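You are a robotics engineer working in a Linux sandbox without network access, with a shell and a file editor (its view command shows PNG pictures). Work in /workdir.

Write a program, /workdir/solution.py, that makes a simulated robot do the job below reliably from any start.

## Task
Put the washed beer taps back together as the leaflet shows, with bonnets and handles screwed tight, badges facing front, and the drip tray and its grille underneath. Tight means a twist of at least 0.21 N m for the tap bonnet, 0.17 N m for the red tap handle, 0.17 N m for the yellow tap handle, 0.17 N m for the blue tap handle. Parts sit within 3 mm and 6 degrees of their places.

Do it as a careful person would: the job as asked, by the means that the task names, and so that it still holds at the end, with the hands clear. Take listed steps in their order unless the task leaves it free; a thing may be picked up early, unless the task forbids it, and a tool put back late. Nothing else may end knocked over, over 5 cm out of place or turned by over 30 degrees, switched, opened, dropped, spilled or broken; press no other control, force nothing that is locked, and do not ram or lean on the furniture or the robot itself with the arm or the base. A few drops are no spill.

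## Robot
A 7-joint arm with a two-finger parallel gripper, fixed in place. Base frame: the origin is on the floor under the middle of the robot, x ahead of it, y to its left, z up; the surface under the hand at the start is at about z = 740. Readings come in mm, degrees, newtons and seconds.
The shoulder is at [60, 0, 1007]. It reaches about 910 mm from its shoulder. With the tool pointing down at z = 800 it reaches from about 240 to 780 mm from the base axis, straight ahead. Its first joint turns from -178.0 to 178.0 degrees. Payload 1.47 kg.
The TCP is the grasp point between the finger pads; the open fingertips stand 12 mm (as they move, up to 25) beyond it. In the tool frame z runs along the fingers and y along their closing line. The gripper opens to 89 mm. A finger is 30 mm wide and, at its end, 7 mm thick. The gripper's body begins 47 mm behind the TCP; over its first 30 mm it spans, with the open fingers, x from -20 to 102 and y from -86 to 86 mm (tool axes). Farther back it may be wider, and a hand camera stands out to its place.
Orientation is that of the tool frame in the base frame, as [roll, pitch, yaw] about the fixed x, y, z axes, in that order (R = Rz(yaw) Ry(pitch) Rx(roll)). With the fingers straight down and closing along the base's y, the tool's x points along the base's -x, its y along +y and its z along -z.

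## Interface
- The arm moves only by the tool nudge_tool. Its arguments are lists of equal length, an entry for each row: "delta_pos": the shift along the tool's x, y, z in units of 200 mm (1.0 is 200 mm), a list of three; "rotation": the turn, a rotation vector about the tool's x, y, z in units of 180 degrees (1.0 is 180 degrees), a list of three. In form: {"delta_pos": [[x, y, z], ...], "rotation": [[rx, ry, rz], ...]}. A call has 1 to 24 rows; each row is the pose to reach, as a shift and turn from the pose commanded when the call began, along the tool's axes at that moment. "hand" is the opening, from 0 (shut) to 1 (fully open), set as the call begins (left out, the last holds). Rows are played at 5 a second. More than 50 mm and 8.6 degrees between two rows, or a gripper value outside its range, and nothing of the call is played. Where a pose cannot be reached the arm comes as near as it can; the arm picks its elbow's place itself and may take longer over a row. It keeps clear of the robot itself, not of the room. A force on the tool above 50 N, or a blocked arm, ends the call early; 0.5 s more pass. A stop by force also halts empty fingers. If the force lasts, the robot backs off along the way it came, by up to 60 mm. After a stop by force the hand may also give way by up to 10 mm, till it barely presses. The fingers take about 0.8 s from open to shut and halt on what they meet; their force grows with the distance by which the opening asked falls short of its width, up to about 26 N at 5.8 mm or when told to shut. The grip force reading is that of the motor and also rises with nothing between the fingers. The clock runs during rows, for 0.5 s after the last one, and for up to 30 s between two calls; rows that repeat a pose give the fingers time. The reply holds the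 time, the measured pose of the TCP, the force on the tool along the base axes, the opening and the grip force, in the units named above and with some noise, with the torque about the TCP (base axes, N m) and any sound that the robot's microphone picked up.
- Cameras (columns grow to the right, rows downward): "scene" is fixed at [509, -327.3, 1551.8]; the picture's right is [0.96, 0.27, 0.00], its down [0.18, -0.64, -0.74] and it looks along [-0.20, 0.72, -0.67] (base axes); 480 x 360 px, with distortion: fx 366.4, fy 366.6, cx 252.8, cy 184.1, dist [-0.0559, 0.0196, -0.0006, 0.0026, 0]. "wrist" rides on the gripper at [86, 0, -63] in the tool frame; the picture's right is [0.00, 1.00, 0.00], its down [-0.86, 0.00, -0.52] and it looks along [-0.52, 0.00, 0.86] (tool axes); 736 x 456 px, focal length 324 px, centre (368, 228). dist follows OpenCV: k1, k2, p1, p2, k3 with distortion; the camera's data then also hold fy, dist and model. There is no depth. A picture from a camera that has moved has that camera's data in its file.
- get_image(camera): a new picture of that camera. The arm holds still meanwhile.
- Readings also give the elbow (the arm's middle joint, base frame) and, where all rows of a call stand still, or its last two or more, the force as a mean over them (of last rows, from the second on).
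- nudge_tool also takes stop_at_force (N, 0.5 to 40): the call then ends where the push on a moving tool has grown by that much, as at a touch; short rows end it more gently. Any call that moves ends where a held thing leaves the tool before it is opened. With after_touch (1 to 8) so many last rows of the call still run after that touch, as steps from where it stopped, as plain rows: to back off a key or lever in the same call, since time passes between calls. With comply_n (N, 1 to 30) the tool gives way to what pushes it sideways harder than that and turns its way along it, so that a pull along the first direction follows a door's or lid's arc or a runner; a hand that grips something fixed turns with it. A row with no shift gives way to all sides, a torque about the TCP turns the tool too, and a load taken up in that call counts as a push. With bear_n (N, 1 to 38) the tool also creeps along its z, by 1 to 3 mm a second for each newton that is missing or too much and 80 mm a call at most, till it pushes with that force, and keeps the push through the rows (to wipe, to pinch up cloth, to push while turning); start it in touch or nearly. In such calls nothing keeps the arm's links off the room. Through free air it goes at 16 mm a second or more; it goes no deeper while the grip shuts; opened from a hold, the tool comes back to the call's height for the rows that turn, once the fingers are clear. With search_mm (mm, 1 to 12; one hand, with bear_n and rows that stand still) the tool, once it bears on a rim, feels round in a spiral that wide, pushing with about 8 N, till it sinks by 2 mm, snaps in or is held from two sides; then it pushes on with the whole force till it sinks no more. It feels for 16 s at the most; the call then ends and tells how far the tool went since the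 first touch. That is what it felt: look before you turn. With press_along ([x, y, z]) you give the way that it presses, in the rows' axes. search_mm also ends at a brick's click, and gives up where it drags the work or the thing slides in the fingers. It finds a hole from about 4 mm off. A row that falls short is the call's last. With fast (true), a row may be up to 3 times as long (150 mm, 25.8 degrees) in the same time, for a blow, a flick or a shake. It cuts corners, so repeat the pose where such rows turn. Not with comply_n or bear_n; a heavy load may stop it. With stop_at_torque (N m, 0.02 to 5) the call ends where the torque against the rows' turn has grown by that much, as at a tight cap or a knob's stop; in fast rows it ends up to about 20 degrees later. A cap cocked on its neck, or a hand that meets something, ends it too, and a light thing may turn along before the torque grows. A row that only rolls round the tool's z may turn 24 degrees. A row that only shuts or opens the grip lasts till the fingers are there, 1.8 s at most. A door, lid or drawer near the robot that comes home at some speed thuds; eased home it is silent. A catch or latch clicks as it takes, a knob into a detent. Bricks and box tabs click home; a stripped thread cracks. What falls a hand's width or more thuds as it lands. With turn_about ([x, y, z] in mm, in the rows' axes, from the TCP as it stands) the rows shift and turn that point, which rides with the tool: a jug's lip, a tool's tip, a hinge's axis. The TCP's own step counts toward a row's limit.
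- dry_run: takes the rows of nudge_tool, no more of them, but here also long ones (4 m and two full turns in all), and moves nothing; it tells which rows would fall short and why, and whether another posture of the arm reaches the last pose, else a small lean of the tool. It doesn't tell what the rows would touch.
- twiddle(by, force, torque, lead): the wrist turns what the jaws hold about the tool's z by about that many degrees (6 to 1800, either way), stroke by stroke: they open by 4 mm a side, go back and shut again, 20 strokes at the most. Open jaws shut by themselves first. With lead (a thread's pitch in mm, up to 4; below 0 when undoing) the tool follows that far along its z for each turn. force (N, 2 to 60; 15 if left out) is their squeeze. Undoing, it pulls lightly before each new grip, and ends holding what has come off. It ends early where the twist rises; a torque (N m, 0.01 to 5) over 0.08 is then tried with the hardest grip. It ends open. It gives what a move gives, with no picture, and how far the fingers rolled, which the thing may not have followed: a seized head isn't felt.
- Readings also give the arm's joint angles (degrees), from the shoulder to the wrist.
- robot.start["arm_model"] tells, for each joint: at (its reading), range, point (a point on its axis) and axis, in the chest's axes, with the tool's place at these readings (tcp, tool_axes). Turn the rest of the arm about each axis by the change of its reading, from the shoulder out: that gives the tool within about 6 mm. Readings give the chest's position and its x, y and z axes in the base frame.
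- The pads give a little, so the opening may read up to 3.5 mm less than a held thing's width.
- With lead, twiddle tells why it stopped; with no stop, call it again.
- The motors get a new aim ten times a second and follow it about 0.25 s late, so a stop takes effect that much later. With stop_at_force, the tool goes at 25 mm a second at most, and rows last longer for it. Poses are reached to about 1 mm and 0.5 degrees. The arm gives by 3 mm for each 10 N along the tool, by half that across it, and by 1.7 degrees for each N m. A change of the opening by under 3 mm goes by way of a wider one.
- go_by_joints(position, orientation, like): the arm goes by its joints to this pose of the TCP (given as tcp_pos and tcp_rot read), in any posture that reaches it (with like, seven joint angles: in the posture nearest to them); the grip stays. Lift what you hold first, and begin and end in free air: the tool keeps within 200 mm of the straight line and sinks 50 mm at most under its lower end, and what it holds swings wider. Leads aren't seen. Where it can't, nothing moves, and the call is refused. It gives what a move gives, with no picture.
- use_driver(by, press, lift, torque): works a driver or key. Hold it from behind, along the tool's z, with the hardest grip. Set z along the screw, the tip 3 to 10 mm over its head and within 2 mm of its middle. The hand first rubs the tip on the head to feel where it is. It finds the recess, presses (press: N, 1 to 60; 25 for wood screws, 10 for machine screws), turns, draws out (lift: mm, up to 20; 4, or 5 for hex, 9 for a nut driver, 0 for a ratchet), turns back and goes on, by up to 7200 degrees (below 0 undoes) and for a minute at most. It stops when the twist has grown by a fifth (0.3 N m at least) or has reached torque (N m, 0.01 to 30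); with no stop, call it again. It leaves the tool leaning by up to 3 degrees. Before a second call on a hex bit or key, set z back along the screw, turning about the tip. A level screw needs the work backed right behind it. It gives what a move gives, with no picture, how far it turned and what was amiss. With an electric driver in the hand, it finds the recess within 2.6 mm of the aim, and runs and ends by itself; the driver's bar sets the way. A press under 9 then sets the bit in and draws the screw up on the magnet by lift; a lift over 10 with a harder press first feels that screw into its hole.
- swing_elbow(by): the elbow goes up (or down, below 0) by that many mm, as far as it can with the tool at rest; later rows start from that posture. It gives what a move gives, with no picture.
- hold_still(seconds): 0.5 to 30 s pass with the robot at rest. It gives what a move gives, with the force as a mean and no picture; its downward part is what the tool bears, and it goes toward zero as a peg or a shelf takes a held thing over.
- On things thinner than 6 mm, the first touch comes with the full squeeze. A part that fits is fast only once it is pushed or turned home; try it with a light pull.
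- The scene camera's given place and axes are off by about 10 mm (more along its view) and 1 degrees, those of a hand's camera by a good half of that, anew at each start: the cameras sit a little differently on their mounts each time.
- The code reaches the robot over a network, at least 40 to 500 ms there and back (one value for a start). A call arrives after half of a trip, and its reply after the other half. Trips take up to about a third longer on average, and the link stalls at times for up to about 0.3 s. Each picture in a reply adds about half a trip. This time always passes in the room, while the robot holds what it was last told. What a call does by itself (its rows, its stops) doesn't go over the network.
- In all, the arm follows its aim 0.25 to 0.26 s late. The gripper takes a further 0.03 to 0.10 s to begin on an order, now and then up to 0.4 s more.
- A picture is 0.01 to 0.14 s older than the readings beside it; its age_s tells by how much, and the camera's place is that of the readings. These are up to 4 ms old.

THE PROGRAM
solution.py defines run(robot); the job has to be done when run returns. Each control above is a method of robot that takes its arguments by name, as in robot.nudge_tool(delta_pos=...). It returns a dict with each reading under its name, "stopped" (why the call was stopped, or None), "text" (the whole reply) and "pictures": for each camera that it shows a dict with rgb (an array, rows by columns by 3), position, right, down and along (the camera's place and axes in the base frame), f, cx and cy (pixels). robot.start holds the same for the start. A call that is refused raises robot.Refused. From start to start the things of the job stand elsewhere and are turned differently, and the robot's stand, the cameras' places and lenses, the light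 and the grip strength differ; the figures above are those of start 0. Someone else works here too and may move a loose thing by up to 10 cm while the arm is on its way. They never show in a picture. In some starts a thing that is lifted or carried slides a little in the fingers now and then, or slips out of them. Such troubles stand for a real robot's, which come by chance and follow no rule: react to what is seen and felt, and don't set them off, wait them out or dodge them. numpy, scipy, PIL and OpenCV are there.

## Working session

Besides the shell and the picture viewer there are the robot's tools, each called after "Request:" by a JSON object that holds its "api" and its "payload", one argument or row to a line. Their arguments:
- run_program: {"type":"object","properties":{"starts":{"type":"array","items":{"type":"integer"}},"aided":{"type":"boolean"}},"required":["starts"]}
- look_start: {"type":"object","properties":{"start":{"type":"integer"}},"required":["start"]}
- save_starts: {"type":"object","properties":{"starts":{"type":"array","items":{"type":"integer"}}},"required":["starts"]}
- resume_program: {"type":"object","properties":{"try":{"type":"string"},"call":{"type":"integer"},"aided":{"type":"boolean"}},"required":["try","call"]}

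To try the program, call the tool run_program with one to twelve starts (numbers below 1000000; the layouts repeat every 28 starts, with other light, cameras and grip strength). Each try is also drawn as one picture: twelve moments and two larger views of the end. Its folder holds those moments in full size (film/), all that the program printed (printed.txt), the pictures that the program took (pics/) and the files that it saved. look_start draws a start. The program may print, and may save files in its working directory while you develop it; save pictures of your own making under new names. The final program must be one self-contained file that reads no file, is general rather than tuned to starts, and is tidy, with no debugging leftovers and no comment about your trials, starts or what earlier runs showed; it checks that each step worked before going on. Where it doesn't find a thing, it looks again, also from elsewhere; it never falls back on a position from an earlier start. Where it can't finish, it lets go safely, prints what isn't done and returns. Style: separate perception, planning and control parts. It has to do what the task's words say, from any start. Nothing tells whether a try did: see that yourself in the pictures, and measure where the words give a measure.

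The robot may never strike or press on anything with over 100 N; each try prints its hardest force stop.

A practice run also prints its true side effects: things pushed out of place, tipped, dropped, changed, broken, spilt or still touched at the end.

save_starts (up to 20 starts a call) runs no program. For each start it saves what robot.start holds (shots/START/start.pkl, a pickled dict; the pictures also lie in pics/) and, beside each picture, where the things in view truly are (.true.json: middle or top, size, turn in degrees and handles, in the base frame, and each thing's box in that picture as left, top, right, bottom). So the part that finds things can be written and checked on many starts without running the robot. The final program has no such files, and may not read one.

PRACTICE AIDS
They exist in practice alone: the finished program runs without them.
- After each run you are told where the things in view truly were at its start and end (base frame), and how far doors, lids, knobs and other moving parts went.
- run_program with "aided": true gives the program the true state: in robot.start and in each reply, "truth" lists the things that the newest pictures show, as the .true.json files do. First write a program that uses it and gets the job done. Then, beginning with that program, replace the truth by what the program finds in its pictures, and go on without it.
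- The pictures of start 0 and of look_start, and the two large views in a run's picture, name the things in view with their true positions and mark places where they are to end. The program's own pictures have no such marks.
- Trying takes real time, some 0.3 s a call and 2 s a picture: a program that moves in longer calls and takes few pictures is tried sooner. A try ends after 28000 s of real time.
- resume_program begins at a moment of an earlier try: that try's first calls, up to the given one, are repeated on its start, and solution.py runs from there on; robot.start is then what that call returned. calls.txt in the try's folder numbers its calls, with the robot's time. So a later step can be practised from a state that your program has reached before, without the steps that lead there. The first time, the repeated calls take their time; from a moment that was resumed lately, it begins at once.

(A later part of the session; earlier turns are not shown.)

View /workdir/v/a.png

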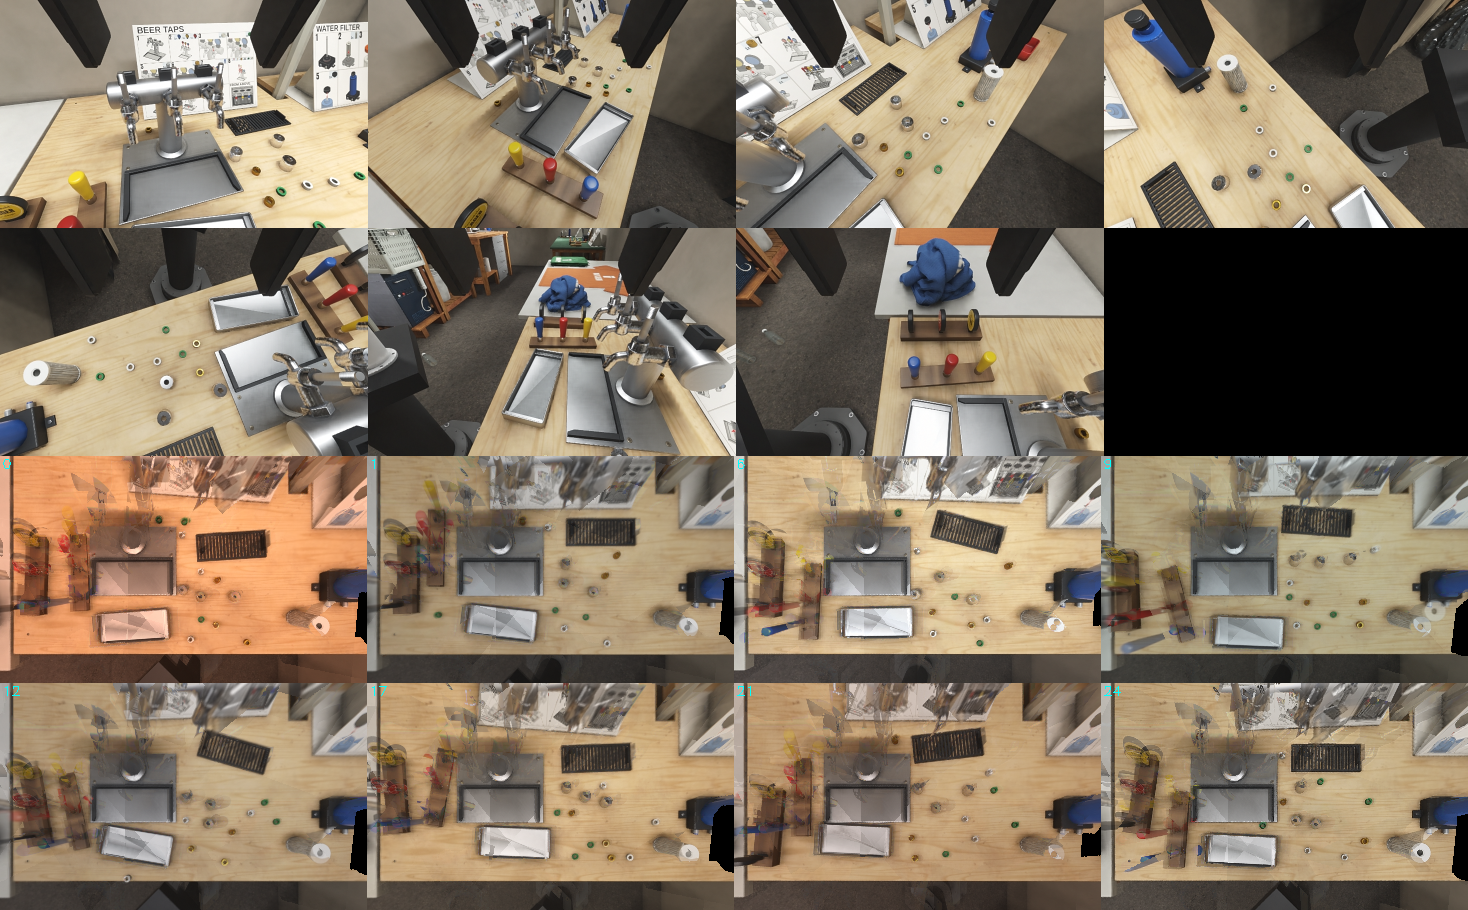

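```bash
cd /workdir && ls -la . src dev runs | head -100 && cat build.sh
```

```text
.:
total 80
drwxr-xr-x 10 agent agent  4096 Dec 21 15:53 .
drwxr-xr-x 22 root  root   4096 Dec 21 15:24 ..
drwxr-xr-x  2 agent agent  4096 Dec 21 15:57 __pycache__
-rwxr-xr-x  1 agent agent   196 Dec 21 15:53 build.sh
drwxr-xr-x  3 agent agent  4096 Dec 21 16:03 dev
drwxr-xr-x  2 agent agent  4096 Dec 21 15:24 pics
drwxr-xr-x 21 agent agent  4096 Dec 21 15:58 runs
drwxr-xr-x 30 agent agent  4096 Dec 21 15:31 shots
-rw-r--r--  1 agent agent 28977 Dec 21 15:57 solution.py
drwxr-xr-x  2 agent agent  4096 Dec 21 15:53 src
drwxr-xr-x  3 agent agent  4096 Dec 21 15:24 start0
drwxr-xr-x  2 agent agent  4096 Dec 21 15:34 v

dev:
total 80
drwxr-xr-x  3 agent agent 4096 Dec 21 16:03 .
drwxr-xr-x 10 agent agent 4096 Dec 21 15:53 ..
-rw-r--r--  1 agent agent 1581 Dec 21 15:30 base.py
drwxr-xr-x  2 agent agent 4096 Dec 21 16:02 cache
-rw-r--r--  1 agent agent 2268 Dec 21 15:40 cal.py
-rw-r--r--  1 agent agent 1213 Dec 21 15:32 cam.py
-rw-r--r--  1 agent agent 1619 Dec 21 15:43 geo.py
-rw-r--r--  1 agent agent 2143 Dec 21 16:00 lib.py
-rw-r--r--  1 agent agent 1487 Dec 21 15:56 run_survey.py
-rw-r--r--  1 agent agent  553 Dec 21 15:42 t1.py
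-rw-r--r--  1 agent agent  501 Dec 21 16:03 t10.py
-rw-r--r--  1 agent agent 1112 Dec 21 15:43 t2.py
-rw-r--r--  1 agent agent  933 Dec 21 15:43 t3.py
-rw-r--r--  1 agent agent  278 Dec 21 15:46 t4.py
-rw-r--r--  1 agent agent  491 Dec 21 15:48 t5.py
-rw-r--r--  1 agent agent  376 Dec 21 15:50 t6.py
-rw-r--r--  1 agent agent  365 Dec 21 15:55 t7.py
-rw-r--r--  1 agent agent 2216 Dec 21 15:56 t8.py
-rw-r--r--  1 agent agent  575 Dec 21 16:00 t9.py
-rw-r--r--  1 agent agent  208 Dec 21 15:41 x4.npy

runs:
total 84
drwxr-xr-x 21 agent agent 4096 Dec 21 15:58 .
drwxr-xr-x 10 agent agent 4096 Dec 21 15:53 ..
drwxr-xr-x  3 agent agent 4096 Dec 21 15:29 002_start1
drwxr-xr-x  3 agent agent 4096 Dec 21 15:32 004_start4
drwxr-xr-x  4 agent agent 4096 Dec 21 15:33 005_start4
drwxr-xr-x  4 agent agent 4096 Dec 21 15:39 006_start4
drwxr-xr-x  4 agent agent 4096 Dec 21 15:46 007_start12
drwxr-xr-x  4 agent agent 4096 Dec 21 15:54 008_start23
drwxr-xr-x  4 agent agent 4096 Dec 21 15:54 008_start4
drwxr-xr-x  4 agent agent 4096 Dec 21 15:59 009_start0
drwxr-xr-x  4 agent agent 4096 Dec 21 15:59 009_start1
drwxr-xr-x  4 agent agent 4096 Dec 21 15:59 009_start12
drwxr-xr-x  4 agent agent 4096 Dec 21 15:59 009_start17
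drwxr-xr-x  4 agent agent 4096 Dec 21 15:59 009_start21
drwxr-xr-x  4 agent agent 4096 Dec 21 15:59 009_start23
drwxr-xr-x  4 agent agent 4096 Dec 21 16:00 009_start24
drwxr-xr-x  4 agent agent 4096 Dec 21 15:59 009_start26
drwxr-xr-x  4 agent agent 4096 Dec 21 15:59 009_start3
drwxr-xr-x  4 agent agent 4096 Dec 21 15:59 009_start6
drwxr-xr-x  4 agent agent 4096 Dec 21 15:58 009_start8
drwxr-xr-x  4 agent agent 4096 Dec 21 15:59 009_start9

src:
total 44
drwxr-xr-x  2 agent agent 4096 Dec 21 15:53 .
drwxr-xr-x 10 agent agent 4096 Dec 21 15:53 ..
-rw-r--r--  1 agent agent 4005 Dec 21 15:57 10_head.py
-rw-r--r--  1 agent agent 7482 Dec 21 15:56 20_views.py
-rw-r--r--  1 agent agent 6935 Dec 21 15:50 30_outline.py
-rw-r--r--  1 agent agent 2700 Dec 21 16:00 40_tower.py
-rw-r--r--  1 agent agent 1951 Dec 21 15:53 60_reach.py
-rw-r--r--  1 agent agent 4941 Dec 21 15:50 70_arm.py
#!/bin/bash
# ./build.sh            -> the real program;  ./build.sh dev/x.py -> with a dev tail
cd /workdir; cat src/*.py $@ > solution.py; python3 -m py_compile solution.py && wc -l solution.py
```

```bash
cd /workdir && cat src/10_head.py src/20_views.py
```

```text
"""Put the washed beer taps back together in the order of their leaflet.

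Lengths are in mm, angles in degrees and forces in N. The tower's frame has its origin on the
column's axis, x towards the back, y to the left as seen from the front, and the base's z.
"""
from dataclasses import dataclass, field, replace
from itertools import takewhile

import cv2
import numpy as np
from scipy.optimize import least_squares
from scipy.spatial.transform import Rotation

# ======================================================================================
# Shapes of the things (heights are counted from the bench top)
# ======================================================================================

NOMINAL_BENCH_Z = 740.0

PLATE_X, PLATE_Y, PLATE_TOP = (-159.0, 44.0), 130.0, 4.0
RAIL_X, RAIL_Y, RAIL_TOP = (-64.0, -54.0), (110.0, 120.0), 14.0
STUD_X, STUD_RADIUS, STUD_TOP, NECK_TOP = -72.0, 4.75, 258.0, 207.0
SOCKET_HALF, SOCKET_FOOT, SOCKET_TOP = (11.0, 16.0), 212.0, 228.0
BAR_RADIUS, BAR_HALF, BAR_HEIGHT, COLUMN_RADIUS = 27.0, 106.0, 185.0, 27.0
TAP_Y = {"red": 76.0, "yellow": 0.0, "blue": -76.0}


# ======================================================================================
# Geometry
# ======================================================================================

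UP = np.array([0.0, 0.0, 1.0])
TOOL_DOWN = np.diag([-1.0, 1.0, -1.0])


def unit(v):
    return v / np.linalg.norm(v, axis=-1, keepdims=True)


def wrap(angle, period=360.0):
    return (angle + period / 2) % period - period / 2


def bearing(v):
    return float(np.degrees(np.arctan2(v[1], v[0])))


def heading(angle):
    return np.array([np.cos(np.radians(angle)), np.sin(np.radians(angle)), 0.0])


def turn_z(angle):
    return Rotation.from_euler("z", angle, degrees=True).as_matrix()


def turn_by(vector):
    return Rotation.from_rotvec(vector, degrees=True).as_matrix()


def turn_vector(matrix):
    return Rotation.from_matrix(matrix).as_rotvec(degrees=True)


@dataclass
class Frame:
    """A rigid placement: origin and axes (as columns) in an outer frame."""
    origin: np.ndarray
    axes: np.ndarray

    @classmethod
    def flat(cls, x, y, z, yaw=0.0):
        return cls(np.array([x, y, z], float), turn_z(yaw))

    @property
    def yaw(self):
        return bearing(self.axes[:, 0])

    def outer(self, points):
        return np.asarray(points, float) @ self.axes.T + self.origin

    def inner(self, points):
        return (np.asarray(points, float) - self.origin) @ self.axes

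    def inverse(self):
        return Frame(-self.origin @ self.axes, self.axes.T)

    def __matmul__(self, other):
        return Frame(self.outer(other.origin), self.axes @ other.axes)


@dataclass
class Pose:
    """A tool pose. yaw is the way the hand camera looks and counts whole turns; a pitch above
    zero swings the fingertips that way, a roll above zero swings them to the left."""
    point: np.ndarray
    yaw: float
    pitch: float = 0.0
    roll: float = 0.0

    @property
    def axes(self):
        angles = [self.yaw, -self.pitch, self.roll]
        return Rotation.from_euler("ZYX", angles, degrees=True).as_matrix() @ TOOL_DOWN

    @property
    def frame(self):
        return Frame(np.asarray(self.point, float), self.axes)

    @classmethod
    def of(cls, frame, near_yaw):
        yaw, pitch, roll = Rotation.from_matrix(frame.axes @ TOOL_DOWN).as_euler("ZYX", degrees=True)
        return cls(frame.origin.copy(), near_yaw + wrap(yaw - near_yaw), -pitch, roll)

    def shifted(self, shift):
        return replace(self, point=self.point + np.asarray(shift, float))

    def raised(self, by):
        return self.shifted(by * UP)

    def at_height(self, z):
        return self.raised(z - self.point[2])

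    def towards(self, other, share):
        def mix(a, b):
            return a + share * (b - a)
        return Pose(mix(self.point, other.point), mix(self.yaw, other.yaw),
                    mix(self.pitch, other.pitch), mix(self.roll, other.roll))


# ======================================================================================
# Perception: pictures and the hand camera's calibration
# ======================================================================================

CAMERA_IN_TOOL = np.array([86.0, 0.0, -63.0])


def fingertip_depth(opening):
    """How far the fingertips stand beyond the TCP; the fingers swing on 55 mm links."""
    return float(np.sqrt(55.0 ** 2 - (opening / 2 - 9.0) ** 2) - 30.0)


class Mount:
    """How the hand camera really sits, as a correction of the place that its pictures state."""

    def __init__(self):
        self.error = np.zeros(6)
        self.offsets = []

    def note(self, stated, tool):
        self.offsets.append(stated.origin - tool.outer(CAMERA_IN_TOOL))

    def correct(self, stated, error=None):
        error = self.error if error is None else error
        origin = stated.outer(error[:3]) - np.median(self.offsets, axis=0)
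        return Frame(origin, stated.axes @ turn_by(error[3:]))


class View:
    """A picture of the hand camera, with the tool's pose and opening at that time."""

    def __init__(self, picture, tool, opening, mount):
        self.rgb = np.ascontiguousarray(picture["rgb"], dtype=np.uint8)
        axes = np.array([picture["right"], picture["down"], picture["along"]], float).T
        self.stated = Frame(np.array(picture["position"], float), Rotation.from_matrix(axes).as_matrix())
        self.focal = float(picture["f"])
        self.centre = np.array([picture["cx"], picture["cy"]], float) - 0.5
        self.tool, self.opening, self.mount = tool, opening, mount
        mount.note(self.stated, tool)
        self.refresh()

    def refresh(self):
        self.camera = self.mount.correct(self.stated)
        self.eye = self.camera.origin
        self.clear = self._clear_of_fingers()

    def project(self, points):
        local = self.camera.inner(points)
        return self.centre + self.focal * local[..., :2] / np.maximum(local[..., 2:], 1e-3)

    def rays(self, pixels, camera=None):
        flat = (np.asarray(pixels, float) - self.centre) / self.focal
        local = np.concatenate([flat, np.ones_like(flat[..., :1])], axis=-1)
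        return local @ (camera or self.camera).axes.T

    def on_level(self, pixels, z):
        rays = self.rays(pixels)
        return self.eye + rays * (z - self.eye[2]) / np.minimum(rays[..., 2:], -1e-3)

    def sample(self, image, pixels):
        pixels = np.asarray(pixels, np.float32)
        grid = np.clip(pixels if pixels.ndim == 3 else pixels.reshape(1, -1, 2), -9, 9999)
        values = cv2.remap(image, grid, None, cv2.INTER_LINEAR)
        return values.reshape(pixels.shape[:-1] + image.shape[2:])

    def shows(self, points):
        """Which points lie in the picture and not behind a finger."""
        return self.sample(self.clear, self.project(points)) == 255

    def _clear_of_fingers(self):
        mask = np.full(self.rgb.shape[:2], 255, np.uint8)
        tip, gap = fingertip_depth(self.opening), self.opening / 2
        blocks = [((-1.5, 10.0), (tip + 2, tip - 20)), ((-1.5, 17.0), (tip - 14, tip - 50)),
                  ((-12.0, 43.0), (tip - 44, -60.0))]
        for side in (-1, 1):
            for across, depth in blocks:
                corners = [(x, side * (gap + y), z) for x in (-18, 18) for y in across for z in depth]
                pixels = self.project(self.tool.outer(corners))
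                cv2.fillConvexPoly(mask, cv2.convexHull(np.round(pixels).astype(np.int32)), 0)
        return mask


def calibrate(mount, views):
    """Find the camera's mounting error from features matched between views.

    Returns the number of matches that agree with the result.
    """
    sift = cv2.SIFT_create(nfeatures=2500, contrastThreshold=0.012, enable_precise_upscale=True)
    features = []
    for view in views:
        keys, codes = sift.detectAndCompute(cv2.cvtColor(view.rgb, cv2.COLOR_RGB2GRAY), view.clear)
        features.append((np.array([key.pt for key in keys]), codes))

    def misfit(error, pairs):
        cameras = [mount.correct(view.stated, error) for view in views]
        distances = []
        for i, j, pixels_i, pixels_j in pairs:
            ray_i, ray_j = views[i].rays(pixels_i, cameras[i]), views[j].rays(pixels_j, cameras[j])
            base = cameras[j].origin - cameras[i].origin
            line_i, line_j = np.cross(base, ray_j), np.cross(ray_i, base)
            norm = np.hypot(np.linalg.norm(line_i @ cameras[i].axes[:, :2], axis=1),
                            np.linalg.norm(line_j @ cameras[j].axes[:, :2], axis=1))
            distances.append(views[i].focal * np.sum(ray_i * line_i, axis=1) / np.maximum(norm, 1e-9))
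        return np.concatenate(distances)

    pairs = []
    for i, (pixels_i, codes_i) in enumerate(features):
        for j, (pixels_j, codes_j) in enumerate(features[:i]):
            if min(len(pixels_i), len(pixels_j)) < 10 or np.linalg.norm(views[i].eye - views[j].eye) < 30:
                continue
            found = [a for a, b in cv2.BFMatcher().knnMatch(codes_i, codes_j, k=2)
                     if a.distance < 0.78 * b.distance]
            a, b = pixels_i[[m.queryIdx for m in found]], pixels_j[[m.trainIdx for m in found]]
            near = np.abs(misfit(mount.error, [(i, j, a, b)])) < 18 if found else []
            if np.sum(near) >= 8:
                pairs.append((i, j, a[near], b[near]))
    if not pairs:
        return 0
    for scale in (5.0, 1.5, 0.4):
        mount.error = least_squares(misfit, mount.error, args=(pairs,), loss="cauchy", f_scale=scale).x
    for view in views:
        view.refresh()
    return int(np.sum(np.abs(misfit(mount.error, pairs)) < 0.8))


class Plan:
    """A level grid of points, for looking at a picture as if from straight above."""

    def __init__(self, frame, x_range, y_range, step):
        self.frame, self.step = frame, step
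        self.corner = np.array([x_range[0], y_range[0]], float)
        x, y = np.meshgrid(np.arange(*x_range, step), np.arange(*y_range, step))
        self.local = np.stack([x, y, np.zeros_like(x)], axis=-1)

    def points(self, height):
        return self.frame.outer(self.local + height * UP)

    def draw(self, view, image, height):
        """The image on the grid at this height, and which cells it covers."""
        pixels = view.project(self.points(height))
        return view.sample(image, pixels), view.sample(view.clear, pixels) == 255

    def point(self, column, row, height=0.0):
        return self.frame.outer([*(self.corner + self.step * np.array([column, row])), height])


def wood_colour(view, plan, share):
    """The colour of the warmest share of what a view shows of a plan, or None if that is little."""
    rgb, seen = plan.draw(view, view.rgb, 0.0)
    colours = rgb[seen].astype(float)
    if len(colours) < 60:
        return None
    warmth = np.minimum(colours[:, 0], 2 * colours[:, 1] - colours[:, 0] / 2) - colours[:, 2]
    return np.median(colours[warmth >= np.quantile(warmth, 1 - share)], axis=0)


def against_wood(rgb, wood):
    """Lightness, redness and blueness on a log scale, all zero for the bench's wood."""
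    logs = np.log((rgb.astype(np.float32) + 8) / (wood.astype(np.float32) + 8))
    red, green, blue = np.moveaxis(logs, -1, 0)
    return np.stack([logs.mean(axis=-1), red - green, blue - green], axis=-1)


def ramp(value, low, high):
    return np.clip((value - low) / (high - low), 0.0, 1.0).astype(np.float32)
```

```bash
cd /workdir && cat src/30_outline.py src/40_tower.py src/60_reach.py src/70_arm.py
```

```text
# ======================================================================================
# Perception: fitting known outlines to pictures
# ======================================================================================
# An outline is an array of rows (point, tangent) in a thing's own frame. A shape is a function
# that gives the outline that is seen from an eye, whose place is given in that frame too.


def line(start, end, spacing=3.0):
    start, end = np.array(start, float), np.array(end, float)
    count = max(2, int(np.linalg.norm(end - start) / spacing))
    shares = (np.arange(count)[:, None] + 0.5) / count
    return np.hstack([start + shares * (end - start), np.tile(unit(end - start), (count, 1))])


def arc(centre, radius, middle=0.0, half=180.0, spacing=1.5, plane=(0, 1)):
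    count = max(3, int(2 * np.radians(half) * radius / spacing))
    angles = np.radians(middle + half * (2 * (np.arange(count) + 0.5) / count - 1))[:, None]
    u, v = np.eye(3)[list(plane)]
    return np.hstack([np.array(centre, float) + radius * (np.cos(angles) * u + np.sin(angles) * v),
                      np.cos(angles) * v - np.sin(angles) * u])


def flanks(eye, foot, top, radii, spacing=1.5):
    """The two sides of an upright cylinder or cone."""
    foot, top = np.array(foot, float), np.array(top, float)
    away = eye - foot
    spread = np.degrees(np.arccos(min(1.0, radii[0] / max(np.hypot(*away[:2]), 1e-6))))
    ways = [heading(bearing(away) + side * spread) for side in (-1, 1)]
    return np.vstack([line(foot + radii[0] * way, top + radii[1] * way, spacing) for way in ways])


def box_outline(eye, low, high, spacing=2.0):
    """The silhouette of a box, without the edges on which it stands."""
    bounds = np.array([low, high], float)
    facing = np.array([eye < bounds[0], eye > bounds[1]])
    edges = []
    for along, a, b in ((0, 1, 2), (1, 0, 2), (2, 0, 1)):
        for i, j in ((0, 0), (0, 1), (1, 0), (1, 1)):
            if facing[i, a] != facing[j, b] and (b != 2 or j == 1):
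                ends = bounds.copy()
                ends[:, a], ends[:, b] = bounds[i, a], bounds[j, b]
                edges.append(line(ends[0], ends[1], spacing))
    return np.vstack(edges)


def rectangle(half_x, half_y, z, corner=0.0, spacing=3.0):
    return np.vstack([line((s * half_x, corner - half_y, z), (s * half_x, half_y - corner, z), spacing)
                      for s in (-1, 1)]
                     + [line((corner - half_x, s * half_y, z), (half_x - corner, s * half_y, z), spacing)
                        for s in (-1, 1)])


def nearest_edges(view, points, tangents, reach):
    """For each outline point: the clearest edge across it, the way across, and its contrast."""
    pixels = view.project(points)
    along = unit(view.project(points + 0.5 * tangents) - pixels + 1e-9)
    across = along[:, ::-1] * [-1, 1]
    steps = np.arange(-reach - 1.0, reach + 1.01, 0.5)
    grid = pixels[:, None] + steps[:, None] * across[:, None]
    image = cv2.GaussianBlur(view.rgb.astype(np.float32), (0, 0), 0.6)
    profile = sum(view.sample(image, grid + shift * along[:, None]) for shift in (-1, 0, 1)) / 3
    slope = np.linalg.norm(profile[:, 2:] - profile[:, :-2], axis=-1)
    before, here, after = slope[:, :-2], slope[:, 1:-1], slope[:, 2:]
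    steps = steps[2:-2]
    rating = np.where((here >= before) & (here > after), np.sqrt(here), 0) * np.exp(-(steps / reach) ** 2)
    best = np.arange(len(pixels)), rating.argmax(axis=1)
    bend = np.minimum(before[best] - 2 * here[best] + after[best], -1e-6)
    offset = steps[best[1]] + np.clip(0.25 * (before[best] - after[best]) / bend, -0.5, 0.5)
    return pixels + offset[:, None] * across, across, np.where(rating[best] > 0, here[best], 0.0)


def fit_shape(views, frame, shape, free, reaches=(6, 4, 2.5, 2)):
    """Move a frame till its shape lies on the pictures' edges.

    free names the ways it may move: x, y, z, and turns a, b, c about these axes. Returns the
    frame and the share of the outline in view that is backed by an edge.
    """
    chosen = ["xyzabc".index(way) for way in free]
    support = 0.0

    def moved(values):
        step = np.zeros(6)
        step[chosen] = values
        return frame @ Frame(step[:3], turn_by(step[3:]))

    def misfit(values):
        trial = moved(values)
        gaps = [weight * np.sum((view.project(trial.outer(points)) - edges) * across, axis=1)
                for view, points, edges, across, weight in matches]
        return np.concatenate(gaps + [0.05 * values])

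    for reach in reaches:
        matches = []
        for view in views:
            outline = shape(frame.inner(view.eye))
            outline = outline[view.shows(frame.outer(outline[:, :3]))] if len(outline) else outline
            if len(outline) >= 8:
                edges, across, contrast = nearest_edges(
                    view, frame.outer(outline[:, :3]), outline[:, 3:] @ frame.axes.T, reach)
                matches.append((view, outline[:, :3], edges, across, ramp(contrast, 3.0, 12.0)))
        if not matches:
            return frame, 0.0
        result = least_squares(misfit, np.zeros(len(chosen)), loss="cauchy", f_scale=reach / 5)
        frame = moved(result.x)
        weights = np.concatenate([match[-1] for match in matches])
        support = float(np.mean((weights > 0.3) & (np.abs(result.fun[:len(weights)]) < 0.8 * weights)))
    return frame, support


def match_patches(plan, layers, seen, patches, yaws):
    """The best level placement of a template made of rectangles, and how well it fits.

    A patch is (layer, weight, rectangles); the score sums the weighted means of the layers over
    the rectangles (x0, x1, y0, y1). Cells that are not seen count as undecided.
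    """
    span = max(np.hypot(x, y) for _, _, boxes in patches for box in boxes for x in box[:2] for y in box[2:])
    size = int(span / plan.step) + 2
    grid = np.stack(np.meshgrid(*[np.arange(-size, size + 1) * plan.step] * 2), axis=-1)
    layers = [np.where(seen, layer - 0.5, 0).astype(np.float32) for layer in layers]
    best = (-np.inf, None)
    for yaw in yaws:
        x, y = np.moveaxis(grid @ turn_z(yaw)[:2, :2], -1, 0)
        kernels = np.zeros((len(layers),) + x.shape, np.float32)
        for layer, weight, boxes in patches:
            cover = sum(ramp(np.minimum(np.minimum(x - x0, x1 - x), np.minimum(y - y0, y1 - y)),
                             -plan.step / 2, plan.step / 2) for x0, x1, y0, y1 in boxes)
            kernels[layer] += weight * cover / cover.sum()
        score = sum(cv2.filter2D(layer, -1, kernel, borderType=cv2.BORDER_CONSTANT)
                    for layer, kernel in zip(layers, kernels))
        _, top, _, (column, row) = cv2.minMaxLoc(score)
        if top > best[0]:
            best = (top, Frame(plan.point(column, row), plan.frame.axes @ turn_z(yaw)))
    return best[1], best[0] / (0.5 * sum(abs(weight) for _, weight, _ in patches))


# ======================================================================================
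# Perception: the tower
# ======================================================================================


def greyness(tones):
    """1 for metal, black and white things, 0 for wood."""
    return ramp(tones[..., 2] - tones[..., 1], 0.12, 0.32)


def darkness(tones):
    return ramp(-tones[..., 0], 0.7, 1.15)


def tower_shape(eye):
    (front, back), side = PLATE_X, PLATE_Y
    edges = [box_outline(eye, (front, -side, 0), (back, side, PLATE_TOP), spacing=6.0)]
    for y in TAP_Y.values():
        edges.append(box_outline(eye, (-SOCKET_HALF[0], y - SOCKET_HALF[1], SOCKET_FOOT + 2),
                                 (SOCKET_HALF[0], y + SOCKET_HALF[1], SOCKET_TOP), spacing=1.5))
        edges.append(flanks(eye, (STUD_X, y, NECK_TOP + 8), (STUD_X, y, STUD_TOP - 2), [STUD_RADIUS] * 2))
    return np.vstack(edges)


def find_tower(view, near=None):
    """A first placement of the tower, from its grey plate and black tray rails, or None."""
    if near is None:
        plan, yaws = Plan(Frame.flat(0, 0, NOMINAL_BENCH_Z), (-100, 950), (-900, 900), 5.0), range(-90, 91, 5)
    else:
        plan, yaws = Plan(near, (-330, 90), (-260, 260), 2.0), np.arange(-5, 5.1, 1.0)
    wood = wood_colour(view, plan, 0.1)
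    if wood is None:
        return None
    tones, seen = plan.draw(view, against_wood(cv2.GaussianBlur(view.rgb, (0, 0), 1.0), wood), 9.0)
    (front, back), side, (inner, outer) = PLATE_X, PLATE_Y, RAIL_Y
    patches = [(0, 1.0, [(front + 6, back - 12, 6 - side, side - 6)]),
               (0, -0.5, [(front, back, side + 8, side + 22)]),
               (0, -0.5, [(front, back, -side - 22, -side - 8)]),
               (0, -0.3, [(front - 16, front - 6, -side, side)]),
               (1, 0.7, [(RAIL_X[0] - 3, RAIL_X[1] + 3, -outer, outer)]),
               (1, 0.7, [(front + 10, RAIL_X[0], inner, outer), (front + 10, RAIL_X[0], -outer, -inner)]),
               (1, -0.7, [(front + 8, RAIL_X[0] - 14, 14 - inner, inner - 14)])]
    tower, score = match_patches(plan, [greyness(tones), darkness(tones)], seen, patches, yaws)
    return tower if score > 0.5 else None


def refine_tower(views, rough):
    """The tower's exact frame and the support of its outline, from calibrated views."""
    best = (rough, 0.0)
    for view in views:
        start = find_tower(view, rough)
        if start is not None:
            start, _ = fit_shape(views, start, tower_shape, "xyc", reaches=(8, 6, 4))
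            best = max(best, fit_shape(views, start, tower_shape, "xyzc", reaches=(4, 3, 2, 2)), key=lambda fit: fit[1])
        if best[1] > 0.6:
            break
    return best


# ======================================================================================
# Planning: what the arm can reach
# ======================================================================================

SHOULDER = np.array([60.0, 0.0, 1007.0])
UPPER_ARM, FOREARM, FOREARM_BEND = 297.7, 351.2, 12.75
WRIST_LENGTH, WRIST_OFFSET = 246.8, 76.0


@dataclass
class Posture:
    """The arm with its elbow up, for one tool pose."""
    wrist: np.ndarray
    forearm: np.ndarray
    stretch: float
    bend: float
    twist: float

    @classmethod
    def of(cls, pose):
        axes = pose.axes
        along = axes[:, 2]
        neck = pose.point - WRIST_LENGTH * along
        outward = heading(bearing(neck - SHOULDER))
        for _ in range(8):
            wrist = neck - WRIST_OFFSET * outward
            span = wrist - SHOULDER
            stretch = float(np.linalg.norm(span))
            cosine = (FOREARM ** 2 + stretch ** 2 - UPPER_ARM ** 2) / (2 * FOREARM * stretch)
            slope = np.arcsin(span[2] / stretch) - np.arccos(np.clip(cosine, -1, 1)) - np.radians(FOREARM_BEND)
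            forearm = np.cos(slope) * heading(bearing(span)) + np.sin(slope) * UP
            outward = unit(outward + 2 * unit(forearm - (forearm @ along) * along))
        twist = np.degrees(np.arctan2(-outward @ axes[:, 1], outward @ axes[:, 0]))
        level_twist = azimuth(pose.point) - pose.yaw - 180.0
        return cls(wrist, forearm, stretch, float(np.degrees(np.arccos(forearm @ along))),
                   level_twist + wrap(twist - level_twist))


def azimuth(point):
    return bearing(point - SHOULDER)


def unwound(pose):
    """The same pose, with the whole turns of its yaw that suit the last joint's range."""
    middle = azimuth(pose.point) - 180.0
    return replace(pose, yaw=middle + wrap(pose.yaw - middle))


def elbow_up_joints(pose):
    return [azimuth(pose.point), -10.0, 0.0, 100.0, 0.0, 90.0, Posture.of(pose).twist]


# ======================================================================================
# Control: the arm
# ======================================================================================

FULL_OPENING = 89.0
ROW_SHIFT, ROW_TURN, ROW_ROLL, MOST_ROWS = 48.0, 8.2, 22.0, 24


class Trouble(Exception):
    """A step did not go as it should."""


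class Arm:
    """Moves the tool through poses in the base frame and takes pictures."""

    def __init__(self, robot):
        self.robot = robot
        self.mount = Mount()
        self.reading = robot.start
        self.aim = Pose.of(self.tool, 0.0)

    @property
    def tool(self):
        axes = Rotation.from_euler("xyz", self.reading["tcp_rot"], degrees=True).as_matrix()
        return Frame(np.array(self.reading["tcp_pos"], float), axes)

    @property
    def pose(self):
        return Pose.of(self.tool, self.aim.yaw)

    @property
    def opening(self):
        return float(self.reading["opening"])

    @property
    def force(self):
        return np.array(self.reading["force"], float)

    def take_reply(self, reply):
        """Adopt the reply to a call after which the arm is wherever it has ended up."""
        self.reading = reply
        self.aim = self.pose

    def play(self, poses, opening=None, **options):
        """Run one call through these poses; True if it got to their end."""
        start = self.aim.frame
        rows = [start.inverse() @ pose.frame for pose in poses]
        if opening is not None:
            options["hand"] = float(np.clip(opening / FULL_OPENING, 0.0, 1.0))
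        reply = self.robot.nudge_tool(delta_pos=[(row.origin / 200).tolist() for row in rows],
                                      rotation=[(turn_vector(row.axes) / 180).tolist() for row in rows],
                                      **options)
        self.reading, self.aim = reply, poses[-1]
        done = not reply["stopped"] and "out of reach" not in reply["text"]
        if not done or "bear_n" in options or "comply_n" in options:
            self.aim = self.pose
        return done

    def rows_to(self, start, end, step):
        """Poses on the straight way between two poses, with a soft start and end."""
        shift = np.linalg.norm(end.point - start.point)
        lean = np.hypot(end.pitch - start.pitch, end.roll - start.roll)
        turn = abs(end.yaw - start.yaw)
        upright = max(abs(start.pitch), abs(start.roll), lean, shift) < 0.01
        length = max(shift / step, turn / ROW_ROLL if upright else (turn + lean) / ROW_TURN)
        ease = [0.3, 0.65] if length > 1.5 and step > 15 else []
        steps = np.array(ease + [1.0] * max(1, int(np.ceil(length - 2 * sum(ease)))) + ease[::-1])
        return [start.towards(end, share) for share in np.cumsum(steps) / steps.sum()]

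    def go(self, *waypoints, step=ROW_SHIFT, rest=1, opening=None, **options):
        """Go straight from waypoint to waypoint; True if nothing stopped the tool."""
        rows = []
        for waypoint in waypoints:
            rows += self.rows_to(rows[-1] if rows else self.aim, waypoint, step)
        rows += [waypoints[-1]] * rest
        while rows:
            count = sum(1 for _ in takewhile(lambda row: abs(row.yaw - self.aim.yaw) < 170, rows[:MOST_ROWS]))
            if not self.play(rows[:count], opening, **options):
                return False
            rows, opening = rows[count:], None
        return True

    def move(self, *waypoints, **options):
        """Like go, for ways that ought to be free."""
        if not self.go(*waypoints, **options):
            miss = np.linalg.norm(self.pose.point - waypoints[-1].point)
            if self.reading["stopped"] or miss > 4.0:
                raise Trouble(f"a move ended {miss:.0f} mm short: {self.reading['stopped'] or 'out of reach'}")

    def settle(self, target, tolerance=0.25):
        """Take out what is left between the measured pose and the target."""
        for _ in range(3):
            miss = self.tool.inverse() @ target.frame
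            if np.linalg.norm(miss.origin) < tolerance and np.linalg.norm(turn_vector(miss.axes)) < 0.3:
                break
            self.aim = self.pose
            self.move(target, step=10.0)

    def set_opening(self, opening):
        self.play([self.aim] * 3, opening)
        return self.opening

    def jump(self, pose, joints):
        """Go by the joints to a pose in free air, in the posture nearest to these angles."""
        angles = Rotation.from_matrix(pose.axes).as_euler("xyz", degrees=True)
        self.aim = pose
        self.take_reply(self.robot.go_by_joints(position=pose.point.tolist(), orientation=angles.tolist(),
                                                like=[float(angle) for angle in joints]))
        self.move(pose)

    def look(self):
        picture = self.robot.get_image(camera="wrist")["pictures"]["wrist"]
        return View(picture, self.tool, self.opening, self.mount)
```

```bash
cd /workdir && cat dev/lib.py dev/run_survey.py
```

```text
import glob,pickle,json,sys,time
import numpy as np,cv2
np.set_printoptions(precision=2,suppress=True,linewidth=220)
for _f in sorted(glob.glob('/workdir/src/*.py')): exec(compile(open(_f).read(),_f,'exec'),globals())
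def tool_of(r): return Frame(np.array(r['tcp_pos'],float),Rotation.from_euler('xyz',r['tcp_rot'],degrees=True).as_matrix())
def shot(i):
    s=pickle.load(open(f'/workdir/shots/{i}/start.pkl','rb'))
    return View(s['pictures']['wrist'],tool_of(s),s['opening'],Mount())
def truth(i): return json.load(open(f'/workdir/shots/{i}/pics/000_scene.true.json'))['things']
def tile(ims,n):
    ims=[np.dstack([i]*3) if i.ndim==2 else i for i in ims]
    h=max(i.shape[0] for i in ims); w=max(i.shape[1] for i in ims)
    ims=[np.pad(i,((0,h-i.shape[0]),(0,w-i.shape[1]),(0,0))) for i in ims]
    while len(ims)%n: ims.append(ims[0]*0)
    return np.vstack([np.hstack(ims[k:k+n]) for k in range(0,len(ims),n)])
def save(im,n='a'): cv2.imwrite(f'/workdir/v/{n}.png',np.ascontiguousarray(im[...,::-1]))
def u8(x): return (np.clip(x,0,1)*255).astype(np.uint8)
def label(im,t):
    im=np.ascontiguousarray(im); cv2.putText(im,str(t),(2,12),0,0.45,(0,255,255),1); return im
def loadrun(path,cal=None):
    L=pickle.load(open(sorted(glob.glob(f'/workdir/runs/{path}*log.pkl' if path.endswith("/") else f'/workdir/runs/{path}*/log.pkl'))[-1] if not path.endswith('.pkl') else path,'rb')); m=Mount()
    V=[View(e['pic'],Frame(e['o'],e['a']),e['opening'],m) for e in L]
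    for v,e in zip(V,L): v.e=e
    if cal: calibrate(m,V[:cal])
    for v in V: v.refresh()
    return V
def overlay(v,frame,shape,s=1,im=None,col=(0,255,0)):
    if im is None: im=cv2.resize(v.rgb,None,fx=s,fy=s,interpolation=cv2.INTER_CUBIC)
    o=shape(frame.inner(v.eye))
    for p in (v.project(frame.outer(o[:,:3]))+0.5)*s-0.5:
        if abs(p).max()<1e4: cv2.circle(im,(int(round(p[0])),int(round(p[1]))),0,col,-1)
    return im
SURV=[0,1,3,4,6,8,9,12,17,21,23,24,26]
def cached(i):
    err,T=pickle.load(open(f'/workdir/dev/cache/{i}.pkl','rb'))
    V=loadrun(f'00[89]_start{i}/')
    V[0].mount.error=err
    for v in V: v.refresh()
    return V[-7:],Frame(*T)
import pickle
LOG=[]
def logged(arm):
    get=arm.robot.get_image
    def look():
        r=get(camera='wrist'); p=r['pictures']['wrist']
        LOG.append(dict(pic=p,o=arm.tool.origin,a=arm.tool.axes,opening=arm.opening,q=arm.reading['joint angles'],truth=r.get('truth')))
        return View(p,arm.tool,arm.opening,arm.mount)
    arm.look=look
def run(robot):
    arm=Arm(robot); logged(arm)
    views=[]; tower=None
    for az in (20,-25,60):
        pose=Pose(SHOULDER*[1,1,0]+heading(az)*340+UP*1170,az-30)
        if not views: arm.jump(pose,elbow_up_joints(pose))
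        else: arm.move(pose)
        views.append(arm.look())
        tower=find_tower(views[-1])
        if tower is not None: break
    if tower is None: print('no tower'); pickle.dump(LOG,open('log.pkl','wb')); return
    for p,yaw,pitch in [((-215,30,330),-15,22),((-200,210,330),-60,10),((-230,-190,330),-50,0),((-230,-260,330),-130,-10),((-190,-200,330),-200,-18),((-110,-190,320),-265,22),((-250,130,330),-270,0)]:
        pose=Pose(tower.outer(p),tower.yaw+yaw,pitch)
        while Posture.of(pose).stretch>625: pose=pose.shifted(-10*heading(azimuth(pose.point)))
        ok=arm.go(pose,rest=2); views.append(arm.look())
        if not ok: print('short',p,arm.reading['text'])
    n=calibrate(arm.mount,views)
    tower,s=fit_shape(views,tower,tower_shape,'xyzc')
    print(len(views),n,arm.mount.error.round(2),tower.origin.round(1),round(tower.yaw,2),round(s,2))
    pickle.dump(LOG,open('log.pkl','wb'))
```

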